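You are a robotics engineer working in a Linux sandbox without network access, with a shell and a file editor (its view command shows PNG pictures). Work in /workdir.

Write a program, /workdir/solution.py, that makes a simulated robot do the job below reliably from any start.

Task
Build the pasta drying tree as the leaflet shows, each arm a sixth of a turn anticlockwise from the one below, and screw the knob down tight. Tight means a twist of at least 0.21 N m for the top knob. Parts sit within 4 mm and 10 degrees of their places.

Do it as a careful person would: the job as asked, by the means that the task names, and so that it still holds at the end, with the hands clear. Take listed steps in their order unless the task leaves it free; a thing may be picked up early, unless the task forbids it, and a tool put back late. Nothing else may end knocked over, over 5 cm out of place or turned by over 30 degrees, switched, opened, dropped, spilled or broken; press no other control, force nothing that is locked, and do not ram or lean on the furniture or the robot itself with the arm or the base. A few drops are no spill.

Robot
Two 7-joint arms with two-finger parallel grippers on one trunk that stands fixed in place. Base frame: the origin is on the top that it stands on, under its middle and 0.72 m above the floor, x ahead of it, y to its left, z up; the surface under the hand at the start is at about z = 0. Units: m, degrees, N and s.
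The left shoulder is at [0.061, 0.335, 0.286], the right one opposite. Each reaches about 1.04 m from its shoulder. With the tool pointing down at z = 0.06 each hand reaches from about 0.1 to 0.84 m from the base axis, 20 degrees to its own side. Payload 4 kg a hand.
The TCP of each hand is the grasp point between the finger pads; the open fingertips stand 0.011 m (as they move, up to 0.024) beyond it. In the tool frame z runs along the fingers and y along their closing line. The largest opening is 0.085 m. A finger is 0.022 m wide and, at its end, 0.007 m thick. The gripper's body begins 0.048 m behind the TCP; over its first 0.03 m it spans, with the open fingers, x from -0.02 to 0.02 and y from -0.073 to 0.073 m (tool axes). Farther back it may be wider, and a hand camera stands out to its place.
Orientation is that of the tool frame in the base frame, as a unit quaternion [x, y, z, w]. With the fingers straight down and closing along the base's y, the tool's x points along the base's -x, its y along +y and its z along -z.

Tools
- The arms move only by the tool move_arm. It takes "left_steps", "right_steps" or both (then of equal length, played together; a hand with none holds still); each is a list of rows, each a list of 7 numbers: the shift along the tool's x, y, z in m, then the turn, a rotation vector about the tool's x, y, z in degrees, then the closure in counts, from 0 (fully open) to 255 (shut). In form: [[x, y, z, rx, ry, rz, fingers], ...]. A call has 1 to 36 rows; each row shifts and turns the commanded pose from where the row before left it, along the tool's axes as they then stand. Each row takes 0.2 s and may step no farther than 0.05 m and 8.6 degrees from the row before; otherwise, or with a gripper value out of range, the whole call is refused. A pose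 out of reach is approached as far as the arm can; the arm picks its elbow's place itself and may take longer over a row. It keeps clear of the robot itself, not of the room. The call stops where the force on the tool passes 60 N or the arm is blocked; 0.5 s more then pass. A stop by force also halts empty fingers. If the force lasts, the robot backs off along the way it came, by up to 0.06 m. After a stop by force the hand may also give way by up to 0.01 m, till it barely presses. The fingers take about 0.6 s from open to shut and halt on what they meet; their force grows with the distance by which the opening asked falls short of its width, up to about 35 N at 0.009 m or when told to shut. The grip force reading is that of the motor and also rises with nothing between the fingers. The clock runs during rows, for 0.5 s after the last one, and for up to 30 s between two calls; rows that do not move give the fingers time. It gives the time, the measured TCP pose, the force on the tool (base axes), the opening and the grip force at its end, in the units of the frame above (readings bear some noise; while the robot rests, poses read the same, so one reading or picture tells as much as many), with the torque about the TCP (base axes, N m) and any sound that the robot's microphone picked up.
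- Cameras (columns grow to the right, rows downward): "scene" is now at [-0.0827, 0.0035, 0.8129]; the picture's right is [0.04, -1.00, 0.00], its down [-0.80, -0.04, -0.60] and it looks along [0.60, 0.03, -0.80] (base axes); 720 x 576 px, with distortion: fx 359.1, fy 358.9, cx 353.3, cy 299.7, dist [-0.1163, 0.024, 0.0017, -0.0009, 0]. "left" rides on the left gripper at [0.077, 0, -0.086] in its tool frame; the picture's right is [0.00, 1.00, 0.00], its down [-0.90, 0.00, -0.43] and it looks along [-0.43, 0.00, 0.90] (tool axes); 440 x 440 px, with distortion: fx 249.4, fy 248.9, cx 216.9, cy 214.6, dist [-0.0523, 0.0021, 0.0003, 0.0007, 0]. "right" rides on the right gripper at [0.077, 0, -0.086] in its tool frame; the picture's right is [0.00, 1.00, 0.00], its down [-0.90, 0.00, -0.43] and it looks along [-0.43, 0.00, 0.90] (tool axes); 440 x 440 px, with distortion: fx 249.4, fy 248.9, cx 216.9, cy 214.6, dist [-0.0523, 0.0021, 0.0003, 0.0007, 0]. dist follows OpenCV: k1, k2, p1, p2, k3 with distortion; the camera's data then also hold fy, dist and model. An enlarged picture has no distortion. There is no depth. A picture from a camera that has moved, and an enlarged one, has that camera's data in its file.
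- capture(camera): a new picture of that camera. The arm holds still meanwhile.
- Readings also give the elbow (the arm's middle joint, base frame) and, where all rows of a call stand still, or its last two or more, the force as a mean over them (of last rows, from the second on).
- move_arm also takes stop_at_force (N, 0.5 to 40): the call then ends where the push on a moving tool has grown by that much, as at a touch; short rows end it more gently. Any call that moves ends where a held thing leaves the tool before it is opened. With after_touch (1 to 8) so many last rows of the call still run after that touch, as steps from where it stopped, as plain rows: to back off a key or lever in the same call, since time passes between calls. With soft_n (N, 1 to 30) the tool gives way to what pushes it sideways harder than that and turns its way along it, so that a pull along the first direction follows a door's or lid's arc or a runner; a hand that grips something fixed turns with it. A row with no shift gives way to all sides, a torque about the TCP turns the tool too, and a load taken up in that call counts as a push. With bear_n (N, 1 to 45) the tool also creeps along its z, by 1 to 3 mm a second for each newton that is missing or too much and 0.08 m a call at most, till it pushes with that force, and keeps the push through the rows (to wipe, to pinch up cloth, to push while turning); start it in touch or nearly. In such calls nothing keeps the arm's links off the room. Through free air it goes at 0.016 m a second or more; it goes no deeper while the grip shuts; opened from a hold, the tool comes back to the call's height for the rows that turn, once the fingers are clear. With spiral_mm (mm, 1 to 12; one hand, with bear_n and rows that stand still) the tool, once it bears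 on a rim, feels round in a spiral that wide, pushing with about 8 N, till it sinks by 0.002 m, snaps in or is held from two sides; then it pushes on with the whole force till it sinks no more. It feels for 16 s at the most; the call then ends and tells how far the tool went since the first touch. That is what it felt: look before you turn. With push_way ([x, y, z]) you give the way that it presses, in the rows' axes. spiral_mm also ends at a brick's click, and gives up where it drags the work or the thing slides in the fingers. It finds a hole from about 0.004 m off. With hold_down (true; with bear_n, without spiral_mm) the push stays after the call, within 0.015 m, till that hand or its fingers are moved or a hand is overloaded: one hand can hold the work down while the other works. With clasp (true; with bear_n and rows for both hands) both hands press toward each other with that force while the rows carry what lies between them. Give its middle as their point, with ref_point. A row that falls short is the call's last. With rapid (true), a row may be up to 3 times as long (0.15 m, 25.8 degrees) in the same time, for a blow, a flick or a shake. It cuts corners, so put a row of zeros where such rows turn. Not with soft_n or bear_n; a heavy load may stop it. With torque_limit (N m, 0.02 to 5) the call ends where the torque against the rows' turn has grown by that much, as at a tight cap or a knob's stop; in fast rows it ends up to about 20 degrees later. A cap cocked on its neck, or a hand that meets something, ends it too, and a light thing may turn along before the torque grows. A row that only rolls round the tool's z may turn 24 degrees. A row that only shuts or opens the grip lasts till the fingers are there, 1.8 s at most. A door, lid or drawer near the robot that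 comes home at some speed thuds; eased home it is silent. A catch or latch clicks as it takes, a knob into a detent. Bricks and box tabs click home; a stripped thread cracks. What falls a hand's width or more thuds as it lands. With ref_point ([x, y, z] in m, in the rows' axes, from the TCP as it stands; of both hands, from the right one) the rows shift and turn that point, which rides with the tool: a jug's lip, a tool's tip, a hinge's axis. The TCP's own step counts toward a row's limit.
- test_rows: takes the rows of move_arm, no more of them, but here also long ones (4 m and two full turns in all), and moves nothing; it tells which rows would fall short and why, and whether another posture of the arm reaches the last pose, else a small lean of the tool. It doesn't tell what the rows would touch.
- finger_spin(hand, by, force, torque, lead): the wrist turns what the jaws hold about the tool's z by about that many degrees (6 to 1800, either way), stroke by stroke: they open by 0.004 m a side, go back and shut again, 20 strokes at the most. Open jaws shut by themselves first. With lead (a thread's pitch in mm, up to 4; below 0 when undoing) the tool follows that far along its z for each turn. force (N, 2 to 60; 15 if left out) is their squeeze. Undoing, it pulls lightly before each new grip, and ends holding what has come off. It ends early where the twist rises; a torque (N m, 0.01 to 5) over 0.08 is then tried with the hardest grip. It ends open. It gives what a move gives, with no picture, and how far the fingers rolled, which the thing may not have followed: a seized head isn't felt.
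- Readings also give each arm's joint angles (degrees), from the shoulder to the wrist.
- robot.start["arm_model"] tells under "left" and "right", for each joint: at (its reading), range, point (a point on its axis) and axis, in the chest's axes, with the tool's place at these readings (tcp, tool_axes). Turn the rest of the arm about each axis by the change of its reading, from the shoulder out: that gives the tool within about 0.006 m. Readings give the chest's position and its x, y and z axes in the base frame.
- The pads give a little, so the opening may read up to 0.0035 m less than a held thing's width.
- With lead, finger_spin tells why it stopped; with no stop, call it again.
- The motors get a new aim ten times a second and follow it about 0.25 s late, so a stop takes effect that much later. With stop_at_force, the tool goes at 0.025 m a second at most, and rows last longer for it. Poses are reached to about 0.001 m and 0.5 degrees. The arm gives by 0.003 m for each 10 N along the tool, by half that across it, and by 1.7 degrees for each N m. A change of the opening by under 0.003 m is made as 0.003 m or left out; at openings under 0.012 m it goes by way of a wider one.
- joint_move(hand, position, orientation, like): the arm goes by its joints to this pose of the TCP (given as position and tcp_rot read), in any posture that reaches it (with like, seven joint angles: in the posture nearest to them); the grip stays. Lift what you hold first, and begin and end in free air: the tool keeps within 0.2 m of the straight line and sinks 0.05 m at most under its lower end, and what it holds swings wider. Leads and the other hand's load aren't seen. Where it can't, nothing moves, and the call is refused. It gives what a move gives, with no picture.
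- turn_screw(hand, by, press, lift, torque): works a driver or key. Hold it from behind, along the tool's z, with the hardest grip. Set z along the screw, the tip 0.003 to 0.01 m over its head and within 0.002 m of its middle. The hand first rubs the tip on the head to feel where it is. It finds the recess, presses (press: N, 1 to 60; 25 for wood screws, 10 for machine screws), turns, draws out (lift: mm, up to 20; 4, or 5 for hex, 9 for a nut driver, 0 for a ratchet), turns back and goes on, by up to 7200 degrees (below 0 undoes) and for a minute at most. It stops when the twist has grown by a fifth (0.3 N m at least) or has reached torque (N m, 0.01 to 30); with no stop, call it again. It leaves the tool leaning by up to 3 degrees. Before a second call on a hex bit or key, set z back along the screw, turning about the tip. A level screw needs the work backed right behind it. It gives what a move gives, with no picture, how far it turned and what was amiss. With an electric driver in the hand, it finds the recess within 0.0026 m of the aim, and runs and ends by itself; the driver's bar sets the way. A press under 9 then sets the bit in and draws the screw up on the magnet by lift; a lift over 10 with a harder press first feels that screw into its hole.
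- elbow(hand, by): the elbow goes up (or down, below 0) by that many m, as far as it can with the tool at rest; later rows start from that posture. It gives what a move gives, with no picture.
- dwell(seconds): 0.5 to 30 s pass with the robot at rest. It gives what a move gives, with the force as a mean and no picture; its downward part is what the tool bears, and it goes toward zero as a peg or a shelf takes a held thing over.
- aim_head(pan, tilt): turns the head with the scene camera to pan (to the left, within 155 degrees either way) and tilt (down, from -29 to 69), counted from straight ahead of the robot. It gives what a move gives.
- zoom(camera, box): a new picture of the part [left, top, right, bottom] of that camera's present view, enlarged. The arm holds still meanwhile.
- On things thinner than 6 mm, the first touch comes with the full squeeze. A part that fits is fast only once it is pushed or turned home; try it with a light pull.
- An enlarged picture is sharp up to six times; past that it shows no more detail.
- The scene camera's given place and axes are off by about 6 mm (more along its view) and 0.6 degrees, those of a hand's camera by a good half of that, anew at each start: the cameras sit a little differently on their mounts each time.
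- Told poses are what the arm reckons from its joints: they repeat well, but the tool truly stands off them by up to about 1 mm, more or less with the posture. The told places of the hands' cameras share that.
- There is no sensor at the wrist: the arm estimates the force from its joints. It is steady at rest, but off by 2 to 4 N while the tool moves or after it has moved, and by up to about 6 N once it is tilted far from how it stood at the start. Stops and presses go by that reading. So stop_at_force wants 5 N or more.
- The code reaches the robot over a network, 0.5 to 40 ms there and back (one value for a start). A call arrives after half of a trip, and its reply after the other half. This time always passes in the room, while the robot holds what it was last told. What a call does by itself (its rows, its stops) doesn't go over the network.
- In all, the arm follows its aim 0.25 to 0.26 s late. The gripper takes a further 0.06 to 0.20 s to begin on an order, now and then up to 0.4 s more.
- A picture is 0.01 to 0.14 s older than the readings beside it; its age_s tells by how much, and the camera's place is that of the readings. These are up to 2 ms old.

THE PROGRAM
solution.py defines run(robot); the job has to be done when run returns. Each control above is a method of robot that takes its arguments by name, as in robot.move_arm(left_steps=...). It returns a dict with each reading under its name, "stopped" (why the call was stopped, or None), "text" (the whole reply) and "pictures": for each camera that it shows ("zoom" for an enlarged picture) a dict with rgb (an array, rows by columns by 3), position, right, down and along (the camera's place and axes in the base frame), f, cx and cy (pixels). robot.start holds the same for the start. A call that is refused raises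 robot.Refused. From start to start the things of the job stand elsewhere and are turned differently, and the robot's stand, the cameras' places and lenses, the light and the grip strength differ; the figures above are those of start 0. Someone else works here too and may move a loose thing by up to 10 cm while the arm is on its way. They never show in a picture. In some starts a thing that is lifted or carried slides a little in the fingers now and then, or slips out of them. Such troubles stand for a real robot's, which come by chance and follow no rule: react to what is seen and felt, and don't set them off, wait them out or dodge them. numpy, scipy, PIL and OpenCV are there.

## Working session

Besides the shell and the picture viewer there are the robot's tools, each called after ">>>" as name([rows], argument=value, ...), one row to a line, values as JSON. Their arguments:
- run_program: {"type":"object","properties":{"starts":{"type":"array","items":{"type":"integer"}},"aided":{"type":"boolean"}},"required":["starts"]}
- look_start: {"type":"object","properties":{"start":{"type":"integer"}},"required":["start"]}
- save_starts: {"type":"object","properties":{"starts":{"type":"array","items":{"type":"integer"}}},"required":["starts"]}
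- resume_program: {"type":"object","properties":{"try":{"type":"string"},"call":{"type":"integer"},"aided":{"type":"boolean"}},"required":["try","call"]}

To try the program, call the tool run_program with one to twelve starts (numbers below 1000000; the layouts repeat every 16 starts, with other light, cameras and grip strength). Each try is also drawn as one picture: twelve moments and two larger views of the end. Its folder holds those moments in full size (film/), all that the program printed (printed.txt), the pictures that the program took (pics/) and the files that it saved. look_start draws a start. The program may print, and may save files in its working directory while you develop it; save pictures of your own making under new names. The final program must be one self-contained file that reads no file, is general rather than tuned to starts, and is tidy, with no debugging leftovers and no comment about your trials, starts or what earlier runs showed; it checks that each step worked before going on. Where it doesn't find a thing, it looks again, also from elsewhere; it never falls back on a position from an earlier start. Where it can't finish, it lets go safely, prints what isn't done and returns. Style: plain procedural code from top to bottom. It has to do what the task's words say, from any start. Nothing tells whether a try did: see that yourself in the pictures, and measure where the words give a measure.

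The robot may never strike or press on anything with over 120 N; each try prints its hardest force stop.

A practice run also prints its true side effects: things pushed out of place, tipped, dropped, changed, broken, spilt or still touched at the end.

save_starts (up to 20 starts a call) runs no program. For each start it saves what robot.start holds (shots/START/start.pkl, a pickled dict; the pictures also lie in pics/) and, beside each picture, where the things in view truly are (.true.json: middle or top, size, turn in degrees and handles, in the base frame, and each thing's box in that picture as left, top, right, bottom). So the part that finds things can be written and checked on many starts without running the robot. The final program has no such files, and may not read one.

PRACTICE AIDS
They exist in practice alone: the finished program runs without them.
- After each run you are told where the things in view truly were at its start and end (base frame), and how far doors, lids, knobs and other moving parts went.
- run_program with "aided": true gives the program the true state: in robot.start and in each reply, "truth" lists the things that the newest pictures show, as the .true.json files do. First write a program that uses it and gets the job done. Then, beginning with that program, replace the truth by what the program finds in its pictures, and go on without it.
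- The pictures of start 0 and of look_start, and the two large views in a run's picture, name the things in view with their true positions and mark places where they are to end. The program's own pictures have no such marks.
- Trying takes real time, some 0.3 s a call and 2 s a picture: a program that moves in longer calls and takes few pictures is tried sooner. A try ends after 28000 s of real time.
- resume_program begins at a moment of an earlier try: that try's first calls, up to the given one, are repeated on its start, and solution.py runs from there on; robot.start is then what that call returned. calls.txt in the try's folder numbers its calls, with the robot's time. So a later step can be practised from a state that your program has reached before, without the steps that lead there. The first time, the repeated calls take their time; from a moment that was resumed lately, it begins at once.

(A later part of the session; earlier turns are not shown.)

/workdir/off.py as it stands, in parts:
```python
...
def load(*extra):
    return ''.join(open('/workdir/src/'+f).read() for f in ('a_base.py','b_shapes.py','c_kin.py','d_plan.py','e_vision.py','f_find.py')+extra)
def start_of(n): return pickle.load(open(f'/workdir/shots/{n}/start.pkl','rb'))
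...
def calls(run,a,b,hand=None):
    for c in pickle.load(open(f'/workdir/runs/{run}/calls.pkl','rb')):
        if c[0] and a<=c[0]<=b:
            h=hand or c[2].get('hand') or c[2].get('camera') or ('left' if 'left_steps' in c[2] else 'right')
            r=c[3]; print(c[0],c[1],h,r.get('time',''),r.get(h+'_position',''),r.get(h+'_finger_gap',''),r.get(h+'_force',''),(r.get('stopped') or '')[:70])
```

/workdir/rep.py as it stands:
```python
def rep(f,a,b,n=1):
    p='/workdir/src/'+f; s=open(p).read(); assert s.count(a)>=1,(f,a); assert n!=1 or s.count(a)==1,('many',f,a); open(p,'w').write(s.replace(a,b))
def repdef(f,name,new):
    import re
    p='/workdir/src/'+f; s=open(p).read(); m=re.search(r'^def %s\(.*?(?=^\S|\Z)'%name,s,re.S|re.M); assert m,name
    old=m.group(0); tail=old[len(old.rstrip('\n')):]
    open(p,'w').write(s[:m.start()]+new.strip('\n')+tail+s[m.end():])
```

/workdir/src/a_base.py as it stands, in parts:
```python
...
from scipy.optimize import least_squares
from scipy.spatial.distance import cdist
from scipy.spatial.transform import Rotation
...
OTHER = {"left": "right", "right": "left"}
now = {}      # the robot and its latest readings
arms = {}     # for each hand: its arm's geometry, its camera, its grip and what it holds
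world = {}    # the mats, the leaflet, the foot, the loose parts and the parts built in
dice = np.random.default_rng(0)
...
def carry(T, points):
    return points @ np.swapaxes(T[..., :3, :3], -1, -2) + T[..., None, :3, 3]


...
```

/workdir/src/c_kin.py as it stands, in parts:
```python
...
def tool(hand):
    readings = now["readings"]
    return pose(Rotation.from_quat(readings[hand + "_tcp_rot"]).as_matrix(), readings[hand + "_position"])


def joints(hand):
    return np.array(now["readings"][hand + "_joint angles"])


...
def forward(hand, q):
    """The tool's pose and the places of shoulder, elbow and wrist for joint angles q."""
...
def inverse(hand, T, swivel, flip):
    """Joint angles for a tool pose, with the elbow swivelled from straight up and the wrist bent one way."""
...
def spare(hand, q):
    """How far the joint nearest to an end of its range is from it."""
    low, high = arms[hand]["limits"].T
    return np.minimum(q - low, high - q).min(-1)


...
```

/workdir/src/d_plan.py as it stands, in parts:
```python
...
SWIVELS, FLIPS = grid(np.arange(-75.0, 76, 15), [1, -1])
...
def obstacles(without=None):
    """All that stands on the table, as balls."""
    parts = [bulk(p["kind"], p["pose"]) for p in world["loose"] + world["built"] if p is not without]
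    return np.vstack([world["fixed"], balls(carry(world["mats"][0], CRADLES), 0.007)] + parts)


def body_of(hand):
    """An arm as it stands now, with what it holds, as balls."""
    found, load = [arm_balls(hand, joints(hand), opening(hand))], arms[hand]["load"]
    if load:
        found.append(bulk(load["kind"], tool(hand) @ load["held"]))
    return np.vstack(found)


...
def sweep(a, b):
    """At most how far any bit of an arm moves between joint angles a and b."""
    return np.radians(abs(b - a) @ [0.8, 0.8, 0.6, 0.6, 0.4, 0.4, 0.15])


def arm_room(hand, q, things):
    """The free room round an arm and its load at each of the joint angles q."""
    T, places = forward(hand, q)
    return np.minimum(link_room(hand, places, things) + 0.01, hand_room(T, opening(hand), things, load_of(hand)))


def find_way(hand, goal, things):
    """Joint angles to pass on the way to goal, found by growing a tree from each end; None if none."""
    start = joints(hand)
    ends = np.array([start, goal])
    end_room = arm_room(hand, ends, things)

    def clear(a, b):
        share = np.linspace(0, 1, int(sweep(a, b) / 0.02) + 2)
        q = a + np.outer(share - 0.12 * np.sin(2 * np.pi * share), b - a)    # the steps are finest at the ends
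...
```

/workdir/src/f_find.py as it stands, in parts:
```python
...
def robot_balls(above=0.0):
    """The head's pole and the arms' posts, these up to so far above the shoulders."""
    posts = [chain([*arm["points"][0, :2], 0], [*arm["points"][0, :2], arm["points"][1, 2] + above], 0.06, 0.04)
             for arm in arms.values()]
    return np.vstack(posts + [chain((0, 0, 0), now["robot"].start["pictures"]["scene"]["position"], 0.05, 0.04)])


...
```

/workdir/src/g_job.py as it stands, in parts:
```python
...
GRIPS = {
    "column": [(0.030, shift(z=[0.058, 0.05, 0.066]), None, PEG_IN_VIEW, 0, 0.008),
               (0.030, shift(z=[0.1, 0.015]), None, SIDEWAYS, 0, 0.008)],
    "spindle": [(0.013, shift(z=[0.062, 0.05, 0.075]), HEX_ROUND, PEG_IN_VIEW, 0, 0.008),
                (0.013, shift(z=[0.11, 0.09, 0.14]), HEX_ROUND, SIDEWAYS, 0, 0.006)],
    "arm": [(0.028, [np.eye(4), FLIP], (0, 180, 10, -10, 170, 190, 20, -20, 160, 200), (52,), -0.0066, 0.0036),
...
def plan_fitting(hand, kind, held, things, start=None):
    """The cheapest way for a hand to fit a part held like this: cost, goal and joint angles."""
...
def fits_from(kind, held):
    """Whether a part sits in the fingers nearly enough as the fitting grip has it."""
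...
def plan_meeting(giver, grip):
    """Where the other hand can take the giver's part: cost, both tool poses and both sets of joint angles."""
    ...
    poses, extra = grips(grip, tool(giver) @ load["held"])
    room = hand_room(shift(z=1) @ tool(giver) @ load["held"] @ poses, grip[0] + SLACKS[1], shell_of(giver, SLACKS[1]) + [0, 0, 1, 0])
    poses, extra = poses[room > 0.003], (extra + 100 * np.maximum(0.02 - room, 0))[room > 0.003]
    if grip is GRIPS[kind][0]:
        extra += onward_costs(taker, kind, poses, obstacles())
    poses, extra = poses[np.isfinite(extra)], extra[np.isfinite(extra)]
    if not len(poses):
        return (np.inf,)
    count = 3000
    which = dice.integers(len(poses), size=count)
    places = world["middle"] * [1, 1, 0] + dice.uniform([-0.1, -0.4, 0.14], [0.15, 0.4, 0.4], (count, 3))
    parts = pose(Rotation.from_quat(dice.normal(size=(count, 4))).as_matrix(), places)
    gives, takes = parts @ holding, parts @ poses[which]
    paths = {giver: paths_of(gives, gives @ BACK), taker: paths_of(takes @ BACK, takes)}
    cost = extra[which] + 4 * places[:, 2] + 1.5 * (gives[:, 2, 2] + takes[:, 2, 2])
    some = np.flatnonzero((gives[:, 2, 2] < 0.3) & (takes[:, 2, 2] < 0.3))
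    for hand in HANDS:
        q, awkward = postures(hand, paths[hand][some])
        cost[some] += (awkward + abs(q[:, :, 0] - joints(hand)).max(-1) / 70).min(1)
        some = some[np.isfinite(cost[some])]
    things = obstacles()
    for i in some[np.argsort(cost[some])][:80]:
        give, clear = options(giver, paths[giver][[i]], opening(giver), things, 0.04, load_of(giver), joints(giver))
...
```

```bash
cd /workdir && cat > tmp/carry_cases.py <<'E'
import sys; sys.path.insert(0,'/workdir')
from off import *
exec(load('g_job.py','h_top.py'))
np.set_printoptions(precision=2,suppress=True,linewidth=200)
cases=[]
for run in sorted(glob.glob('runs/019*')):
    C=[c for c in pickle.load(open(run+'/calls.pkl','rb')) if c[0]]; S=pickle.load(open(run+'/states.pkl','rb'))
    last=None; i=0
    while i<len(C):
        c=C[i]
        if c[1]=='joint_move' and last is not None:
            h=c[2]['hand']; w,a,_=pickle.loads(S[c[0]-1]); j=i
            while j+1<len(C) and C[j+1][1]=='joint_move' and C[j+1][2]['hand']==h: j+=1
            if a[h]['load']:
                P=np.array([last[h+'_position']]+[x[2]['position'] for x in C[i:j+1]])
                cases.append(dict(run=run,call=c[0],hand=h,world=w,arms=a,readings=last,goal=np.array(C[j][2]['like']),P=P,dt=C[j][3]['time']-last['time'],start=pickle.loads(S[min(S)])[2]['pictures']['scene']['position']))
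            last=C[j][3]; i=j+1; continue
        if 'left_position' in c[3]: last=c[3]
        i+=1
pickle.dump(cases,open('tmp/carry.pkl','wb'))
print(len(cases))
for c in cases:
    P=c['P']-c['world']['middle']; q0=np.array(c['readings'][c['hand']+'_joint angles'])
    if P[:,2].max()>.5 or P[:,0].max()>.14: print(c['run'][9:],c['call'],c['hand'][0],c['arms'][c['hand']]['load']['kind'],P[0],P[-1],'max x %.2f z %.2f'%(P[:,0].max(),P[:,2].max()),'%.0f s'%c['dt'],(c['goal']-q0).round().astype(int))
print([c['world']['middle'].round(2)[:2] for c in cases[::25]])
E
python3 tmp/carry_cases.py | cut -c1-170 | tail -60
```

```text
start35 393 r arm [-0.05 -0.45  0.13] [-0.05  0.14  0.32] max x 0.06 z 0.77 10 s [ 40   7   1 -16 -95  -1 -60]
start36 52 l column [0.   0.23 0.13] [0.01 0.05 0.14] max x 0.20 z 0.17 9 s [-64  34 -75 -36  -2  47 -73]
start36 132 r arm [ 0.   -0.27  0.13] [-0.01  0.28  0.15] max x 0.22 z 0.71 7 s [ 69  20  30 -37  23 -20 -38]
start36 150 l arm [0.07 0.31 0.22] [-0.05  0.02  0.38] max x 0.16 z 0.46 11 s [  90  -36   24   39 -127 -134  -60]
start36 176 l ring [0.15 0.2  0.12] [-0.03  0.09  0.38] max x 0.15 z 0.38 3 s [ -6 -24  -1   3 -13  45  25]
start36 207 l arm [ 0.04 -0.32  0.21] [-0.05  0.04  0.38] max x 0.04 z 0.93 11 s [  37  -39   22   33 -101 -108  -24]
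start36 272 l arm [ 0.09 -0.31  0.12] [0.04 0.09 0.38] max x 0.09 z 0.53 7 s [-74 -22 -17  -9  21 107  53]
start36 311 r arm [-0.08 -0.39  0.12] [-0.03  0.09  0.38] max x 0.35 z 0.42 14 s [  97   -9   39  -35 -145 -194  -74]
start36 367 l arm [ 0.15 -0.18  0.36] [-0.05  0.03  0.38] max x 0.15 z 0.64 10 s [ 52 -34   0  35 126   8 -77]
start36 390 l knob [-0.05  0.42  0.13] [-0.01  0.01  0.39] max x 0.21 z 0.40 8 s [ 31  -4 -34 -50  20  48  37]
start37 74 l spindle [0.02 0.29 0.13] [0.06 0.01 0.27] max x 0.21 z 0.29 10 s [ -13   15   -5   23 -131   43    7]
start37 134 r arm [ 0.14 -0.29  0.13] [ 0.02 -0.03  0.38] max x 0.31 z 0.38 13 s [  76  -37    3   17  -75 -124  -38]
start37 174 r arm [ 0.02 -0.3   0.13] [-0.02  0.15  0.12] max x 0.02 z 0.81 16 s [  35   17  -20  -21 -130  -82  -14]
start37 196 l arm [0.01 0.25 0.17] [ 0.02 -0.02  0.38] max x 0.34 z 0.61 13 s [  96  -13   28  -10 -117 -146  -70]
start37 222 l ring [0.13 0.22 0.12] [ 0.05 -0.06  0.38] max x 0.20 z 0.43 7 s [ 29 -12  -2 -34 -23 -36  36]
start37 254 r arm [ 0.02 -0.39  0.13] [-0.03  0.24  0.3 ] max x 0.22 z 0.84 11 s [ 80  -3  50 -21  71 -79   5]
start37 323 r arm [-0.06 -0.3   0.24] [-0.12  0.27  0.32] max x 0.09 z 0.68 6 s [ 36  18 -42 -42  18 -37 -29]
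start37 340 l arm [-0.03  0.27  0.27] [ 0.02 -0.03  0.38] max x 0.05 z 0.63 10 s [ 126  -43   21  -17  122  -27 -113]
start37 415 l knob [0.12 0.42 0.13] [ 0.06 -0.04  0.39] max x 0.26 z 0.76 7 s [ 37  -8 -23 -36  17  40 -16]
start38 162 r column [0.01 0.23 0.13] [-0.    0.06  0.16] max x 0.37 z 0.37 13 s [ -43    0   20   31   65  132 -125]
start38 242 r arm [ 0.13 -0.28  0.12] [-0.06  0.09  0.38] max x 0.21 z 0.42 10 s [ 110  -35   18    6  -77 -120  -49]
start38 296 l arm [ 0.02 -0.24  0.3 ] [-0.03  0.12  0.38] max x 0.33 z 0.45 12 s [ -72  -44  -44   46 -153  121  -17]
start38 318 l ring [-0.01  0.43  0.12] [-0.03  0.02  0.38] max x -0.01 z 0.57 7 s [ 37 -11  -5 -48 -23 -36  52]
start38 352 l arm [ 0.1  -0.36  0.28] [-0.01  0.13  0.38] max x 0.32 z 0.51 12 s [-36 -63  13  86 148 -98 -10]
start38 374 l ring [0.12 0.45 0.12] [-0.04  0.04  0.38] max x 0.20 z 0.83 10 s [ 35 -21 -41   5  32  28   3]
start38 398 r arm [ 0.16 -0.43  0.12] [-0.06  0.08  0.38] max x 0.26 z 0.60 8 s [ 55 -31 -46  -7  25  79 -82]
start38 451 l ring [0.15 0.31 0.12] [-0.03  0.12  0.38] max x 0.17 z 0.38 6 s [ 33 -29  20 -13  26 -45 -32]
start38 545 r knob [-0.05 -0.4   0.33] [0.02 0.04 0.4 ] max x 0.34 z 0.56 14 s [  90   24    1  -68 -134  181  108]
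start39 179 l column [0.01 0.22 0.13] [0.06 0.02 0.14] max x 0.23 z 0.17 14 s [  18   29   40  -32   70  122 -160]
start39 223 r arm [ 0.14 -0.3   0.13] [ 0.01 -0.36  0.22] max x 0.34 z 0.26 11 s [ -24  -15   20   29  114 -136  -68]
start39 240 l arm [-0.04 -0.28  0.29] [0.08 0.07 0.38] max x 0.19 z 0.59 6 s [-55 -12   2  22 -41  13  89]
start39 261 r ring [-0.08  0.15  0.11] [ 0.07 -0.05  0.38] max x 0.07 z 0.68 6 s [-13 -29  16  -5  13 -20 -37]
start39 296 l arm [0.12 0.2  0.23] [ 0.01 -0.03  0.38] max x 0.22 z 0.47 12 s [  59  -24    1   31 -115 -136  -49]
start39 436 l arm [-0.07  0.04  0.36] [ 0.   -0.01  0.38] max x 0.26 z 0.78 16 s [  84    1   36   -2  -98 -163  -49]
start39 465 l ring [-0.11  0.34  0.12] [ 0.04 -0.05  0.38] max x 0.04 z 0.55 8 s [ 51 -14  17 -37   4  -9  60]
start39 525 l ring [0.15 0.4  0.12] [0.02 0.04 0.38] max x 0.15 z 0.38 2 s [ 23 -33  -3  16 -21  16  28]
start39 543 r arm [ 0.   -0.43  0.12] [-0.03  0.07  0.46] max x 0.13 z 0.59 8 s [  9  -6 -23  -9 -72  14 -79]
start39 601 r arm [-0.06 -0.3   0.12] [ 0.   -0.    0.38] max x 0.03 z 0.54 13 s [  13  -43  -36   32 -107 -129  -41]
start39 628 l knob [-0.03  0.53  0.12] [ 0.15 -0.34  0.29] max x 0.24 z 0.45 10 s [ 41   4 -61 -27   0  36 111]
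start39 645 r knob [ 0.12 -0.37  0.3 ] [-0.02  0.32  0.4 ] max x 0.18 z 0.40 5 s [ 60  40 -13 -76  19  11  66]
start44 77 l spindle [0.02 0.28 0.13] [ 0.04 -0.    0.27] max x 0.11 z 0.63 8 s [-16  22 -26 -20 -54  47 -68]
start44 136 r arm [ 0.09 -0.25  0.12] [-0.    0.02  0.38] max x 0.25 z 0.58 8 s [ 11   0 -21 -60 -35 -55  53]
start44 162 l ring [0.13 0.23 0.12] [0.   0.01 0.38] max x 0.17 z 0.57 5 s [ 32 -31  24 -10  34 -42 -41]
start44 192 l arm [ 0.08 -0.26  0.24] [0.03 0.04 0.38] max x 0.16 z 0.56 6 s [-48  -7  -1   2 -54  42  55]
start44 227 r arm [ 0.09 -0.34  0.12] [ 0.02 -0.08  0.38] max x 0.19 z 0.38 10 s [-37  -6 -29 -56  12 105  82]
start44 300 l ring [0.08 0.4  0.12] [ 0.   -0.07  0.38] max x 0.08 z 0.67 11 s [ 30 -19 -35 -16 -13 -35  32]
start44 474 r arm [-0.   -0.43  0.12] [-0.02  0.3   0.37] max x 0.25 z 0.79 10 s [ 29  18 -24 -46 -58 -15 -40]
start45 172 r arm [-0.01 -0.25  0.13] [ 0.18 -0.2   0.28] max x 0.18 z 0.28 10 s [-45  14   2 -24 -63  40 -65]
start45 184 l arm [ 0.13 -0.2   0.28] [ 0.17 -0.16  0.25] max x 0.17 z 0.30 8 s [-76  33 -28 -35 -79  36  79]
start45 198 r arm [ 0.15 -0.22  0.29] [-0.01 -0.03  0.38] max x 0.15 z 0.38 10 s [  43   18  -67  -25  155   37 -102]
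start45 222 l ring [0.02 0.36 0.12] [ 0.03 -0.05  0.38] max x 0.28 z 0.38 8 s [127 -35  30   8  10  25  17]
start45 245 l arm [-0.08 -0.3   0.12] [0.02 0.06 0.38] max x 0.48 z 0.38 14 s [-150  -13 -104    8 -150  180  128]
start45 378 l ring [0.14 0.36 0.13] [0.01 0.06 0.38] max x 0.18 z 0.46 7 s [-55 -15 -71   4  -4  53  54]
start45 442 r arm [ 0.05 -0.38  0.12] [-0.01 -0.04  0.38] max x 0.12 z 0.66 16 s [  51  -18  -35   -2  -95 -187  -71]
start45 611 l ring [0.13 0.43 0.13] [0.01 0.06 0.38] max x 0.14 z 0.38 6 s [-47 -10 -87   7  10  46  29]
start45 654 r arm [ 0.02 -0.13  0.4 ] [ 0.05 -0.05  0.38] max x 0.32 z 0.46 15 s [  54    4   49   -7  181 -115   40]
start45 679 l knob [-0.22  0.45  0.14] [ 0.11 -0.32  0.33] max x 0.34 z 0.33 9 s [137 -23 -34  10 -85 -72   9]
start45 699 r knob [ 0.14 -0.35  0.31] [ 0.16 -0.34  0.22] max x 0.16 z 0.31 7 s [ 14   3   4   3   6  20 112]
start45 718 l knob [ 0.16 -0.32  0.22] [-0.  -0.   0.4] max x 0.38 z 0.54 9 s [ 20 -59  27   6  48  36 -54]
[array([0.53, 0.12]), array([0.52, 0.11]), array([0.47, 0.07]), array([0.47, 0.08]), array([0.48, 0.08]), array([0.54, 0.13]), array([0.24, 0.26])]
```

```bash
cd /workdir && cp -r src tmp/src_020 && python3 - <<'E'
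from rep import *
rep('a_base.py','from scipy.spatial.distance import cdist','from scipy.sparse.csgraph import dijkstra\nfrom scipy.spatial.distance import cdist')
repdef('d_plan.py','find_way','''
def exposure(places):
    """How badly a part would fall from these places: from high up, or over the table's front edge."""
    off = places - world["middle"]
    return 10 * np.maximum(off[..., 2] - 0.1, 0) + 20 * np.maximum(off[..., 0] + 0.02, 0)


def effort(hand, a, b):
    """What it costs to go from joint angles a to b: the time it takes, and more for a load that is exposed."""
    time = 0.6 + abs(b - a).max(-1) / 25 + norm(b - a, axis=-1) / 100
    if not arms[hand]["load"]:
        return time
    return time * (4 + np.mean([exposure(forward(hand, a + s * (b - a))[0][..., :3, 3]) ** 2 for s in (0.15, 0.5, 0.85)], 0))


def stepping_stones(hand, ends, spread, count=50):
    """Random joint angles between two ends, half of them with the tool near the straight way."""
    share = dice.uniform(size=(count, 1))
    q = ends[0] + share * (ends[1] - ends[0]) + dice.normal(size=(count, 7)) * dice.uniform(0, spread, (count, 1))
    T, (first, last) = forward(hand, q)[0], forward(hand, ends)[0][:, :3, 3]
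    T[:, :3, 3] = first + share * (last - first) + dice.uniform([-0.15, -0.1, 0], [0.05, 0.1, 0.22], (count, 3))
    near = inverse(hand, T[:, None], SWIVELS, FLIPS)
    unlike = norm(near - q[:, None], axis=2) + 1000 * (spare(hand, near) < 5)
    q = np.vstack([q, near[np.arange(count), unlike.argmin(1)]])
    return q[spare(hand, q) > 5]


def find_way(hand, goal, things):
    """Joint angles to pass on the cheapest clear way to goal over random stepping stones; None if there is none."""
    stops = ends = np.array([joints(hand), goal])
    end_room, verdicts = arm_room(hand, ends, things), {}

    def clear(i, j):
        if (i, j) not in verdicts:
            share = np.linspace(0, 1, int(sweep(stops[i], stops[j]) / 0.02) + 4)
            q = stops[i] + np.outer(share - 0.12 * np.sin(2 * np.pi * share), stops[j] - stops[i])    # finest at the ends
            margin = np.minimum((end_room - 0.003 + 0.03 * sweep(q[:, None], ends)).min(1), 0.02)
            verdicts[i, j] = all((arm_room(hand, q[k::4], things) >= margin[k::4]).all() for k in (1, 3, 2, 0))
        return verdicts[i, j]

    if end_room[1] < -0.002:
        return None
    if not arms[hand]["load"] and clear(0, 1):
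        return list(ends)
    for spread in (25, 45, 70):
        stones = stepping_stones(hand, ends, spread)
        stops = np.vstack([stops, stones[arm_room(hand, stones, things) > 0.025]])
        cost = effort(hand, stops[:, None], stops)
        for _ in range(len(verdicts) + 80):
            total, onward = dijkstra(cost, indices=1, return_predecessors=True)
            if not np.isfinite(total[0]):
                break
            way = [0]
            while way[-1] != 1:
                way.append(onward[way[-1]])
            blocked = next((leg for leg in zip(way, way[1:]) if not clear(*leg)), None)
            if not blocked:
                return list(stops[way])
            cost[blocked] = cost[blocked[::-1]] = np.inf
    return None
''')
E
cat > tmp/b_way.py <<'E'
import sys,time; sys.path.insert(0,'/workdir')
from off import *
exec(load('g_job.py','h_top.py'))
np.set_printoptions(precision=2,suppress=True,linewidth=200)
cases=pickle.load(open('tmp/carry.pkl','rb'))[::int(sys.argv[1])]
R=[]
for c in cases:
    world.clear(); world.update(c['world']); arms.update(c['arms']); now['readings']=c['readings']; world.setdefault('setbacks',0)
    h=c['hand']; t=time.process_time()
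    way=find_way(h,c['goal'],np.vstack([obstacles(),body_of(OTHER[h])])); t=time.process_time()-t
    P0=c['P']-world['middle']
    if not way: print('NONE',c['run'],c['call'],'%.1f'%t); continue
    q=np.vstack([np.linspace(a,b,9) for a,b in zip(way,way[1:])]); P=forward(h,q)[0][:,:3,3]-world['middle']
    dt=sum(.6+abs(a-b).max()/22 for a,b in zip(way,way[1:]))
    R.append([t,len(way),P0[:,0].max(),P[:,0].max(),P0[:,2].max(),P[:,2].max(),c['dt'],dt,P[:,0].max()-max(P[0,0],P[-1,0],0)])
R=np.array(R); print('cpu legs oldx newx oldz newz olddt newdt extra x'); print(R.mean(0)); print(np.percentile(R,[50,90,100],axis=0))
E
python3 tmp/b_way.py 2
```

```text
NONE runs/019_start36 132 2.2
cpu legs oldx newx oldz newz olddt newdt extra x
[0.21 3.47 0.14 0.07 0.46 0.35 8.1  6.32 0.01]
[[ 0.13  3.    0.11  0.05  0.41  0.38  8.4   6.14  0.  ]
 [ 0.47  4.    0.33  0.15  0.68  0.42 12.96 10.58  0.01]
 [ 1.67  6.    0.48  0.33  0.93  0.48 16.5  15.98  0.31]]
```

```bash
cd /workdir && cat > tmp/t.py <<'E'
import sys,time; sys.path.insert(0,'/workdir')
from off import *
exec(load('g_job.py','h_top.py'))
np.set_printoptions(precision=3,suppress=True,linewidth=200)
c=[c for c in pickle.load(open('tmp/carry.pkl','rb')) if c['run'].endswith('36') and c['call']==132][0]
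world.clear(); world.update(c['world']); arms.update(c['arms']); now['readings']=c['readings']; world.setdefault('setbacks',0)
h=c['hand']; th=np.vstack([obstacles(),body_of(OTHER[h])]); ends=np.array([joints(h),c['goal']])
print(ends, arm_room(h,ends,th), c['P'], world['middle'], tool('left')[:3,3], forward('left',joints('left'))[1])
for s in (25,45,70):
    st=stepping_stones(h,ends,s); print(len(st),(arm_room(h,st,th)>.025).sum())
print([find_way(h,c['goal'],th) is not None for _ in range(6)])
E
python3 tmp/t.py; python3 tmp/b_way.py 1
```

```text
[[ -2.5    33.2   -29.9   103.4    21.2    49.    138.4  ]
 [ 66.917  53.29   -0.061  66.809  44.156  28.829 100.156]] [0.078 0.047] [[ 0.473 -0.195  0.126]
 [ 0.69   0.036  0.321]
 [ 0.575  0.314  0.714]
 [ 0.549  0.379  0.419]
 [ 0.464  0.357  0.151]] [0.472 0.072 0.   ] [0.428 0.642 0.261] [[0.057 0.334 0.286]
 [0.195 0.455 0.664]
 [0.428 0.644 0.57 ]]
89 47
93 55
83 38
[False, False, True, False, False, True]
NONE runs/019_start36 132 2.4
cpu legs oldx newx oldz newz olddt newdt extra x
[0.19 3.35 0.13 0.06 0.44 0.36 7.51 6.11 0.  ]
[[ 0.11  3.    0.11  0.06  0.39  0.38  7.35  5.46  0.  ]
 [ 0.4   4.    0.26  0.14  0.68  0.43 11.71 10.61  0.01]
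 [ 1.45  6.    0.48  0.28  0.93  0.54 16.5  17.01  0.17]]
```

```bash
cd /workdir && python3 - <<'E'
from rep import *
rep('d_plan.py','''[0.05, 0.1, 0.22], (count, 3))''','''[0.05, 0.1, spread / 110], (count, 3))''')
rep('d_plan.py','''        for _ in range(len(verdicts) + 80):''','''        for _ in range(len(verdicts) + 4 * spread):''')
rep('d_plan.py','''            cost[blocked] = cost[blocked[::-1]] = np.inf
''','''            cost[blocked] = cost[blocked[::-1]] = np.inf
            cost[[i for i in blocked if i > 1]] *= 1.15
''')
rep('g_job.py','''dice.uniform([-0.1, -0.4, 0.14], [0.15, 0.4, 0.4], (count, 3))''','''dice.uniform([-0.2, -0.4, 0.08], [0.12, 0.4, 0.35], (count, 3))''')
rep('g_job.py','''cost = extra[which] + 4 * places[:, 2] + 1.5''','''cost = extra[which] + exposure(places) + 1.5''')
rep('g_job.py','count = 3000','count = 6000')
rep('g_job.py','[:80]:','[:200]:')
E
python3 tmp/t.py | tail -1; python3 tmp/b_way.py 1
cat > tmp/b_meet.py <<'E'
import sys,time; sys.path.insert(0,'/workdir')
from off import *
exec(load('g_job.py','h_top.py'))
np.set_printoptions(precision=2,suppress=True,linewidth=200)
cases=pickle.load(open('tmp/carry.pkl','rb'))
for c in cases:
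    world.clear(); world.update(c['world']); arms.update(c['arms']); now['readings']=c['readings']; world.setdefault('setbacks',0)
    now['robot']=types.SimpleNamespace(start={'pictures':{'scene':{'position':c['start']}}})
    world['fixed']=np.vstack([robot_balls(.3),world['fixed'][world['fixed'][:,3]==.028]])
    h=c['hand']; l=arms[h]['load']
    if fits_from(l['kind'],l['held']) and np.isfinite(plan_fitting(h,l['kind'],l['held'],obstacles(),joints(h))[0]): continue
    t=time.process_time()
    for k,g in enumerate(GRIPS[l['kind']]):
        p=plan_meeting(h,g)
        if np.isfinite(p[0]): break
    print(c['run'][14:],c['call'],h[0],l['kind'],k,'%.1f'%p[0],(p[1]@l['held'])[:3,3]-world['middle'] if len(p)>1 else None,'was',c['P'][-1]-world['middle'],'%.1f s'%(time.process_time()-t))
E
python3 tmp/b_meet.py
```

```text
[True, True, True, True, True, True]
cpu legs oldx newx oldz newz olddt newdt extra x
[0.18 3.22 0.13 0.07 0.44 0.36 7.51 5.88 0.  ]
[[ 0.12  3.    0.11  0.06  0.39  0.38  7.3   5.47  0.  ]
 [ 0.34  4.    0.26  0.15  0.68  0.44 11.7   9.24  0.01]
 [ 2.02  5.    0.48  0.31  0.93  0.54 16.5  15.23  0.2 ]]
34 144 r arm 0 0.6 [-0.12 -0.07  0.16] was [-0.05 -0.46  0.23] 0.3 s
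34 198 r arm 0 6.9 [ 0.08 -0.19  0.2 ] was [ 0.11 -0.4   0.29] 0.3 s
34 239 l ring 0 3.9 [-0.16  0.09  0.1 ] was [-0.1  -0.3   0.28] 0.5 s
34 258 r ring 0 2.8 [-0.14  0.04  0.15] was [ 0.14 -0.21  0.31] 0.4 s
34 291 r arm 0 0.9 [-0.04 -0.12  0.27] was [-0.13 -0.45  0.22] 0.3 s
34 347 r arm 0 4.0 [-0.03 -0.15  0.3 ] was [ 0.1  -0.26  0.24] 0.3 s
34 406 r arm 0 3.0 [-0.19  0.21  0.16] was [-0.04  0.2   0.44] 0.2 s
35 206 r arm 1 1.2 [-0.17  0.21  0.13] was [-0.03  0.22  0.3 ] 3.8 s
35 221 l arm 0 1.2 [-0.15  0.29  0.18] was [-0.01  0.32  0.17] 0.2 s
35 278 r arm 0 0.5 [-0.18 -0.35  0.17] was [0.02 0.22 0.2 ] 0.3 s
35 337 r arm 0 -0.6 [-0.02 -0.32  0.1 ] was [-0.   -0.45  0.18] 0.2 s
35 393 r arm 0 2.9 [-0.14 -0.21  0.26] was [-0.05  0.14  0.32] 0.3 s
36 132 r arm 0 5.5 [-0.07  0.31  0.34] was [-0.01  0.28  0.15] 0.2 s
36 193 r arm 0 2.3 [-0.04 -0.25  0.27] was [ 0.04 -0.43  0.2 ] 0.3 s
36 354 r arm 0 2.7 [-0.15 -0.15  0.28] was [ 0.11 -0.17  0.44] 0.2 s
37 174 r arm 0 0.7 [-0.1  -0.21  0.22] was [-0.02  0.15  0.12] 0.3 s
37 254 r arm 0 1.9 [-0.11  0.31  0.09] was [-0.03  0.24  0.3 ] 0.2 s
37 317 r arm 0 4.0 [-0.05 -0.27  0.24] was [-0.06 -0.3   0.24] 0.3 s
37 323 r arm 0 3.5 [-0.06  0.33  0.17] was [-0.12  0.27  0.32] 0.2 s
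37 381 r arm 0 4.3 [ 0.01 -0.31  0.15] was [-0.05 -0.4   0.37] 0.3 s
38 282 r arm 0 5.1 [-0.14  0.32  0.12] was [ 0.01 -0.21  0.39] 0.3 s
38 336 r arm 0 5.8 [-0.1   0.04  0.28] was [ 0.06 -0.37  0.37] 0.2 s
38 469 r arm 0 1.9 [-0.05 -0.27  0.21] was [ 0.07 -0.31  0.12] 0.3 s
38 508 r knob 2 5.3 [-0.19 -0.27  0.2 ] was [-0.04  0.3   0.37] 2.8 s
38 527 l knob 0 5.6 [-0.04 -0.24  0.2 ] was [-0.03 -0.36  0.31] 0.9 s
39 223 r arm 0 0.3 [-0.04  0.09  0.12] was [ 0.01 -0.36  0.22] 0.3 s
39 281 r arm 0 1.5 [-0.12  0.03  0.25] was [0.05 0.17 0.15] 0.2 s
39 425 r arm 0 0.8 [-0.01  0.3   0.24] was [-0.1  -0.07  0.34] 0.3 s
39 489 r arm 0 3.3 [-0.04  0.36  0.14] was [-0.11  0.26  0.28] 0.3 s
39 543 r arm 0 2.3 [-0.12 -0.28  0.13] was [-0.03  0.07  0.46] 0.2 s
39 628 l knob 2 5.3 [0.04 0.31 0.16] was [ 0.15 -0.34  0.29] 2.9 s
39 645 r knob 0 14.1 [-0.08 -0.23  0.35] was [-0.02  0.32  0.4 ] 1.1 s
44 95 r arm 0 1.1 [-0.08 -0.35  0.22] was [ 0.07 -0.3   0.26] 0.3 s
44 179 r arm 0 2.8 [-0.08 -0.15  0.35] was [ 0.07 -0.35  0.17] 0.3 s
44 263 r arm 0 0.6 [-0.11 -0.37  0.17] was [-0.11 -0.41  0.24] 0.3 s
44 474 r arm 0 1.2 [-0.1  -0.18  0.24] was [-0.02  0.3   0.37] 0.2 s
45 172 r arm 0 16.6 [0.01 0.33 0.23] was [ 0.18 -0.2   0.28] 0.3 s
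45 184 l arm 0 7.7 [ 0.05 -0.37  0.25] was [ 0.17 -0.16  0.25] 0.4 s
45 637 l arm 0 3.9 [-0.04 -0.34  0.27] was [ 0.11 -0.13  0.42] 0.3 s
45 679 l knob 1 6.8 [-0.02 -0.39  0.34] was [ 0.11 -0.32  0.33] 1.8 s
45 699 r knob 0 6.0 [ 0.02 -0.37  0.18] was [ 0.16 -0.34  0.22] 0.9 s
```

```bash
cd /workdir && python3 - <<'E'
from rep import *
rep('g_job.py','''    cost = extra[which] + exposure(places) + 1.5 * (gives[:, 2, 2] + takes[:, 2, 2])
''','''    cramped = np.maximum(0.2 - cdist(places[:, :2], world["fixed"][:, :2]).min(1), 0)
    cost = extra[which] + exposure(places) + 30 * cramped + 1.5 * (gives[:, 2, 2] + takes[:, 2, 2])
''')
E
for r in runs/020*; do echo $r; grep -E 'DROP|FAIL' $r/trace.txt | cut -c1-130; done
```

```text
runs/020_start48
[78 67] DROP column [-0.05 -0.11  0.12] moved 0.03 1 z 0.022 found 9.000 # 54
[103 95] DROP spindle [-0.13  0.24  0.3 ] moved 0.09 1 z 0.01 found 0.003 # 68
[145 146] DROP knob [-0.01 -0.14  0.12] moved 0.11 1 z 0.023 found 0.001 # 93
[173 168] DROP arm [ 0.01 -0.2   0.11] moved 0.05 1 z 0.015 found 0.002 # 111
[204 201] DROP ring [ 0.02 -0.03  0.3 ] moved 0.04 1 z 0.007 found 0.000 # 130
[237 238] DROP column [-0.08 -0.09  0.12] moved 0.02 1 z 0.016 found 9.000 # 149
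[265 266] DROP spindle [-0.1  -0.17  0.2 ] moved 0.06 1 z 0.01 found 9.000 # 166
[295 306] DROP knob [-0.02  0.2   0.12] moved 0.03 1 z 0.023 found 0.001 # 183
[323 336] DROP arm [-0.15 -0.27  0.4 ] moved 0.04 1 z 0.007 found 0.001 # 199
[353 366] DROP ring [0.06 0.14 0.12] moved 0.08 1 z 0.007 found 0.001 # 217
[378 399] DROP arm [ 0.05 -0.24  0.11] LOST
[420 440] DROP ring [-0.04 -0.12  0.2 ] moved 0.18 1 z 0.015 found 0.002 # 257
[454 467] DROP arm [ 0.05 -0.24  0.11] moved 0.02 1 z 0.015 found 0.001 # 280
[478 508] DROP ring [ 0.11 -0.21  0.11] LOST
[511 530] DROP arm [ 0.05 -0.22  0.11] moved 0.00 1 z 0.015 found 0.002 # 314
[535 565] DROP ring [ 0.11 -0.21  0.11] LOST
[559 585] DROP arm [ 0.04 -0.22  0.11] LOST
[584 607] DROP ring [0.03 0.36 0.11] LOST
[620 626] DROP arm [ 0.01 -0.27  0.1 ] moved 0.01 1 z 0.015 found 0.002 # 378
[653 672] DROP ring [0.04 0.01 0.3 ] moved 0.00 1 z 0.033 found 0.001 # 396
[683 704] DROP arm [-0.12 -0.13  0.4 ] moved 0.06 1 z 0.026 found 0.166 # 414
[713 738] DROP ring [0.08 0.02 0.12] moved 0.03 1 z 0.033 found 0.001 # 432
[742 768] DROP arm [ 0.01 -0.27  0.11] moved 0.01 1 z 0.015 found 0.001 # 451
[771 801] DROP ring [-0.03  0.04  0.2 ] moved 0.02 1 z 0.008 found 0.003 # 468
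runs/020_start50
[91 86] DROP column [0.01 0.28 0.12] moved 0.03 1 z 0.023 found 0.012 # 64
[91 86] FAIL spindle no spindle is within reach
[124 119] DROP knob [-0.02  0.11  0.12] moved 0.02 1 z 0.015 found 9.000 # 83
[150 139] DROP arm [ 0.01 -0.21  0.11] moved 0.03 1 z 0.015 found 0.000 # 99
[153 150] FAIL ring the ring lies otherwise than it seemed
[153 150] FAIL column no column is within reach
[162 155] FAIL spindle no spindle is within reach
[200 190] DROP arm [-0.05 -0.3   0.3 ] moved 0.10 2 z 0.015 found 0.000 # 132
[233 228] DROP ring [0.03 0.08 0.3 ] moved 0.13 2 z 0.012 found 0.001 # 151
[261 252] DROP arm [-0.04 -0.28  0.12] moved 0.02 1 z 0.02 found 0.001 # 168
[289 283] DROP ring [-0.1   0.01  0.4 ] moved 0.03 1 z 0.007 found 0.001 # 185
[317 312] DROP arm [ 0.08 -0.06  0.2 ] moved 0.04 1 z 0.021 found 0.001 # 201
[343 342] DROP ring [-0.13 -0.2   0.12] LOST
[377 386] DROP arm [0.01 0.13 0.2 ] LOST
[401 406] DROP ring [ 0.05 -0.03  0.3 ] LOST
[434 445] DROP arm [-0.06 -0.09  0.4 ] LOST
[460 472] DROP ring [-0.1  -0.02  0.2 ] LOST
[487 497] DROP arm [-0.15  0.05  0.2 ] LOST
[515 526] DROP ring [ 0.08 -0.17  0.2 ] LOST
[543 560] DROP arm [-0.09  0.12  0.3 ] LOST
[543 560] FAIL arm no arm is within reach
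[590 613] DROP ring [ 0.08 -0.17  0.1 ] LOST
runs/020_start52
[87 86] DROP column [0.   0.04 0.2 ] moved 0.48 1 z -0.705 found 9.000 # 59
[115 114] DROP spindle [-0.06  0.2   0.12] moved 0.01 1 z 0.014 found 0.001 # 73
[146 140] DROP knob [0.02 0.18 0.12] moved 0.04 1 z 0.023 found 0.002 # 93
[178 171] DROP arm [-0.   -0.25  0.2 ] moved 0.01 1 z 0.015 found 0.002 # 113
[209 209] DROP ring [-0.01 -0.13  0.12] moved 0.02 1 z 0.007 found 0.001 # 131
[213 224] FAIL spindle the spindle lies otherwise than it seemed
[245 258] DROP knob [-0.09 -0.16  0.12] moved 0.07 1 z 0.019 found 9.000 # 149
[277 285] DROP arm [-0.14 -0.25  0.2 ] moved 0.06 2 z 0.017 found 0.001 # 170
[319 335] DROP ring [ 0.05 -0.23  0.2 ] moved 0.00 1 z 0.015 found 0.000 # 193
[358 371] DROP arm [-0.06 -0.26  0.3 ] moved 0.06 3 z 0.018 found 0.001 # 220
[395 411] DROP ring [-0.02  0.07  0.2 ] moved 0.04 1 z 0.033 found 0.001 # 246
[430 451] DROP arm [-0.05 -0.17  0.2 ] moved 0.01 1 z 0.018 found 0.003 # 268
[469 487] DROP ring [-0.07 -0.06  0.3 ] moved 0.00 1 z 0.007 found 0.001 # 295
[475 512] FAIL arm the fingers ran into something at the arm
[521 553] DROP ring [-0.1  -0.2   0.12] moved 0.00 1 z 0.015 found 0.001 # 327
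[549 592] DROP arm [-0.13 -0.2   0.4 ] moved 0.04 2 z 0.015 found 0.002 # 341
[601 653] DROP ring [-0.03  0.14  0.4 ] moved 0.39 1 z 0.007 found 0.001 # 372
[604 668] FAIL arm the arm lies otherwise than it seemed
[609 679] FAIL ring the ring is not where it was
[653 717] DROP arm [-0.06 -0.09  0.4 ] moved 0.06 2 z 0.007 found 0.001 # 403
[677 752] DROP ring [ 0.05 -0.23  0.11] LOST
[700 773] DROP arm [-0.05 -0.15  0.1 ] LOST
[737 799] DROP ring [-0.13 -0.08  0.3 ] moved 0.00 1 z 0.007 found 0.001 # 452
runs/020_start56
[83 75] DROP column [-0.    0.02  0.2 ] moved 0.18 1 z 0.015 found 9.000 # 57
[115 100] DROP spindle [ 0.06 -0.09  0.2 ] moved 0.06 1 z 0.01 found 0.002 # 77
[141 133] DROP knob [-0.05  0.05  0.3 ] moved 0.00 1 z 0.019 found 9.000 # 90
[172 162] DROP arm [0.02 0.04 0.12] moved 0.03 1 z 0.011 found 0.001 # 106
[204 190] DROP ring [ 0.03 -0.01  0.4 ] moved 0.08 1 z 0.012 found 0.311 # 126
[252 255] DROP spindle [ 0.08 -0.05  0.4 ] moved 0.18 1 z 0.01 found 0.001 # 159
[281 283] DROP knob [-0.1   0.28  0.3 ] moved 0.00 1 z 0.027 found 0.000 # 177
[308 310] DROP arm [-0.1  -0.15  0.12] moved 0.04 1 z 0.007 found 0.000 # 193
[350 351] DROP ring [0.02 0.2  0.12] moved 0.22 1 z 0.012 found 0.223 # 220
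[378 379] DROP arm [-0.09 -0.11  0.1 ] moved 0.00 1 z 0.007 found 0.001 # 237
[429 439] DROP ring [0.04 0.04 0.3 ] moved 0.15 1 z 0.007 found 0.002 # 269
[454 474] DROP arm [-0.09 -0.11  0.1 ] LOST
[487 499] DROP ring [-0.1  -0.06  0.3 ] moved 0.02 1 z 0.007 found 0.001 # 301
[521 537] DROP arm [-0.09 -0.11  0.1 ] moved 0.01 1 z 0.007 found 0.000 # 319
[559 572] DROP ring [-0.02 -0.18  0.3 ] moved 0.08 1 z 0.015 found 0.001 # 343
[611 636] DROP arm [ 0.05 -0.24  0.4 ] moved 0.10 1 z 0.015 found 0.001 # 379
[646 666] DROP ring [0.03 0.14 0.4 ] moved 0.04 1 z 0.008 found 0.003 # 401
[672 702] DROP arm [-0.05 -0.04  0.3 ] LOST
[720 746] DROP ring [-0.05 -0.01  0.2 ] moved 0.17 1 z 0.012 found 0.121 # 447
[762 794] DROP arm [-0.05 -0.03  0.4 ] moved 0.11 1 z 0.011 found 0.001 # 475
[794 824] DROP ring [0.   0.02 0.12] moved 0.04 1 z 0.007 found 0.255 # 494
[798 839] FAIL arm the arm lies otherwise than it seemed
[835 868] DROP ring [-0.07  0.05  0.4 ] moved 0.02 1 z 0.007 found 0.002 # 517
```

```bash
cd /workdir && cat lv.py | head -30; cat tmp/b_dark.py | head -50; python3 - <<'E'
import pickle
L=pickle.load(open('runs/020_start48/log.pkl','rb'))
l=L[50]; print(l.keys(), l['rgb'].shape, l['f']); print(l['truth'] if not isinstance(l['truth'],dict) else l['truth'].keys())
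E
```

```text
# view logged pictures with fits: lv.py run cols scale ids...
import sys,pickle
src=''.join(open('src/'+f).read() for f in ('a_base.py','b_shapes.py','c_kin.py','d_plan.py','e_vision.py','f_find.py')); exec(src)
from lm import mont
def restore(l):
    return with_gradients(l)
def draw(v,kind,T,im,col=(255,0,0)):
    p,t=outline(v,SHAPES[kind],T,350)
    for u in project(v,carry(T,p)): cv2.circle(im,tuple(np.round(u*16).astype(int)),11,col,-1,cv2.LINE_AA,4)
if __name__=='__main__':
    L=pickle.load(open(sys.argv[1]+'/log.pkl','rb'))
    ids=[]
    for a in sys.argv[4:]:
        ids+=list(range(int(a.split(':')[0]),min(len(L),int(a.split(':')[1])))) if ':' in a else [int(a)%len(L)]
    ids=ids or range(len(L)); ims=[];lab=[]
    for i in ids:
        im=L[i]['rgb'].copy(); t=str(i)
        for k,f in enumerate(L[i]['fits']):
            if f['kind'] and (len(L[i]['fits'])<4 or f['score']>0.4): draw(L[i],f['kind'],f['T'],im,[(255,0,0),(0,255,0),(255,0,255)][k%3]); t+=' %s %.2f'%(f['kind'][:3],f['score'])
        ims.append(im); lab.append(t)
    mont(ims,int(sys.argv[2]),'tmp/a.png',float(sys.argv[3]),lab)
import sys,re; sys.path.insert(0,'/workdir')
from off import *
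exec(load('g_job.py','h_top.py'))
cases=pickle.load(open('tmp/dark.pkl','rb'))
old=colour_map
def mk(length,scale,mix=0,ndir=8):
    def cm(view,colour):
        red, green, blue = np.moveaxis(np.log(view["smooth"] + 4), 2, 0)
        warmth = red - blue
        warmth -= np.median(np.append(warmth[warmth > 0.3], 0.6)) - 0.6
        r=int(length/2*view['f']/view['pose'][2,3]); green=np.ascontiguousarray(green); res=[]
        for a in np.arange(ndir)*np.pi/ndir:
            k=np.zeros((2*r+1,)*2,np.uint8); d=np.round(r*np.array([np.cos(a),np.sin(a)])).astype(int)
            cv2.line(k,tuple((r-d).tolist()),tuple((r+d).tolist()),1); res.append(cv2.morphologyEx(green,cv2.MORPH_CLOSE,k))
        d=(np.min(res,0)-green)/scale
        return (1-mix)*np.clip(d,0,1)*np.clip((warmth - 0.05) / 0.2, 0, 1)+mix*old(view,colour)
    return cm
def bench(name,marks):
    ranks=[];votes=[];fv=[]
    for c in cases:
        world.update(c['world']); v=with_gradients(c['l'])
        R=scan([v],'dark',marks,[0],c['spot'],.4,.0025,c['screens']); nf=0; got={}
        for vo,T in R:
            pts=carry(T,marks[marks[:,3]>0,:3])
            if not(on_table(pts).all() and unhidden(v,pts).all()): continue
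            d=norm(c['dark']-T[:2,3],axis=1)
            if d.min()<.022: got.setdefault(d.argmin(),(nf,vo,d.min()))
            elif d.min()>.03 and not is_known(pts,.006): nf+=1; fv.append(vo)
        for k,p in enumerate(c['dark']):
            if norm(p-c['spot'])<.3 and unhidden(v,np.array([*p,.015])+np.array([X,Y,-X,-Y])*.025).all():
                g=got.get(k,(99,0,0)); ranks.append(g[0]); votes.append(g[1:])
    ranks=np.array(ranks); votes=np.array(votes); fv=np.array(fv)
    print(name,len(ranks),'rank0',(ranks==0).sum(),'<=2',(ranks<=2).sum(),'<=4',(ranks<=4).sum(),'<=9',(ranks<=9).sum(),'none',(ranks==99).sum(),'votes',np.percentile(votes[:,0],[3,10,50]).round(2),'err',np.percentile(votes[:,1],[50,95]).round(3),'false/view',[round((fv>t).sum()/len(cases),1) for t in (.15,.2,.3,.4)],flush=True)
exec(load('g_job.py','h_top.py').split('def scan(')[1].split('def leaflet_marks')[0].join(['def scan(','']).replace('best > 0.3','best > 0.1'))
M=LOOKS[3][1]
if __name__=='__main__':
    bench('old',M)
    for ln,sc,mix in ((.06,.25,0),(.06,.4,0),(.08,.25,0),(.06,.15,0),(.06,.25,.3)):
        colour_map=mk(ln,sc,mix); bench(str((ln,sc,mix)),M)
dict_keys(['rgb', 'hand', 'told', 'pose', 'f', 'centre', 'hands', 'fits', 'time', 'truth', 'call', 'cands', 'radius', 'mats', 'built', 'wood']) (440, 440, 3) 794.5
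[{'name': 'pasta tree foot', 'centre': [0.594, 0.147, 0.027], 'size': [0.16, 0.16, 0.053], 'yaw': 100.0, 'tilt': 0, 'foot_top_z': [0.0, 0.053]}, {'name': 'wooden column', 'centre': [0.465, -0.034, 0.022], 'size': [0.03, 0.03, 0.141], 'yaw': 9.0, 'tilt': 96, 'foot_top_z': [0.0, 0.044]}, {'name': 'hex spindle', 'centre': [0.5, 0.38, 0.022], 'size': [0.026, 0.026, 0.201], 'yaw': 90.0, 'tilt': 90, 'foot_top_z': [0.009, 0.035]}, {'name': 'drying arm', 'centre': [0.599, -0.334, 0.007], 'size': [0.174, 0.028, 0.014], 'yaw': 1.0, 'tilt': 0, 'foot_top_z': [0.0, 0.014]}, {'name': 'spacer ring', 'centre': [0.623, 0.541, 0.012], 'size': [0.025, 0.025, 0.014], 'yaw': -74.0, 'tilt': 30, 'foot_top_z': [-0.002, 0.026]}, {'name': 'drying arm', 'centre': [0.515, -0.255, 0.015], 'size': [0.174, 0.028, 0.014], 'yaw': -3.0, 'tilt': 0, 'foot_top_z': [0.008, 0.022]}, {'name': 'spacer ring', 'centre': [0.564, 0.53, 0.015], 'size': [0.025, 0.025, 0.014], 'yaw': 104.0, 'tilt': 0, 'foot_top_z': [0.008, 0.022]}, {'name': 'drying arm', 'centre': [0.551, -0.214, 0.015], 'size': [0.174, 0.028, 0.014], 'yaw': 177.0, 'tilt': 0, 'foot_top_z': [0.008, 0.022]}, {'name': 'spacer ring', 'centre': [0.621, 0.424, 0.015], 'size': [0.025, 0.025, 0.014], 'yaw': 35.0, 'tilt': 0, 'foot_top_z': [0.008, 0.022]}, {'name': 'drying arm', 'centre': [0.52, -0.169, 0.015], 'size': [0.174, 0.028, 0.014], 'yaw': -3.0, 'tilt': 0, 'foot_top_z': [0.008, 0.022]}, {'name': 'spacer ring', 'centre': [0.374, 0.413, 0.015], 'size': [0.025, 0.025, 0.014], 'yaw': 180.0, 'tilt': 0, 'foot_top_z': [0.008, 0.022]}, {'name': 'drying arm', 'centre': [0.556, -0.128, 0.015], 'size': [0.174, 0.028, 0.014], 'yaw': 177.0, 'tilt': 0, 'foot_top_z': [0.008, 0.022]}, {'name': 'spacer ring', 'centre': [0.544, 0.467, 0.015], 'size': [0.025, 0.025, 0.014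], 'yaw': -136.0, 'tilt': 0, 'foot_top_z': [0.008, 0.022]}, {'name': 'drying arm', 'centre': [0.527, -0.093, 0.015], 'size': [0.174, 0.028, 0.014], 'yaw': 1.0, 'tilt': 0, 'foot_top_z': [0.008, 0.022]}, {'name': 'top knob', 'centre': [0.627, 0.487, 0.027], 'size': [0.032, 0.032, 0.038], 'yaw': 71.0, 'tilt': 0, 'foot_top_z': [0.008, 0.046]}, {'name': 'spindle board', 'centre': [0.501, 0.405, 0.012], 'size': [0.26, 0.28, 0.024], 'yaw': 90.0, 'tilt': 0, 'foot_top_z': [0.0, 0.024]}]
```

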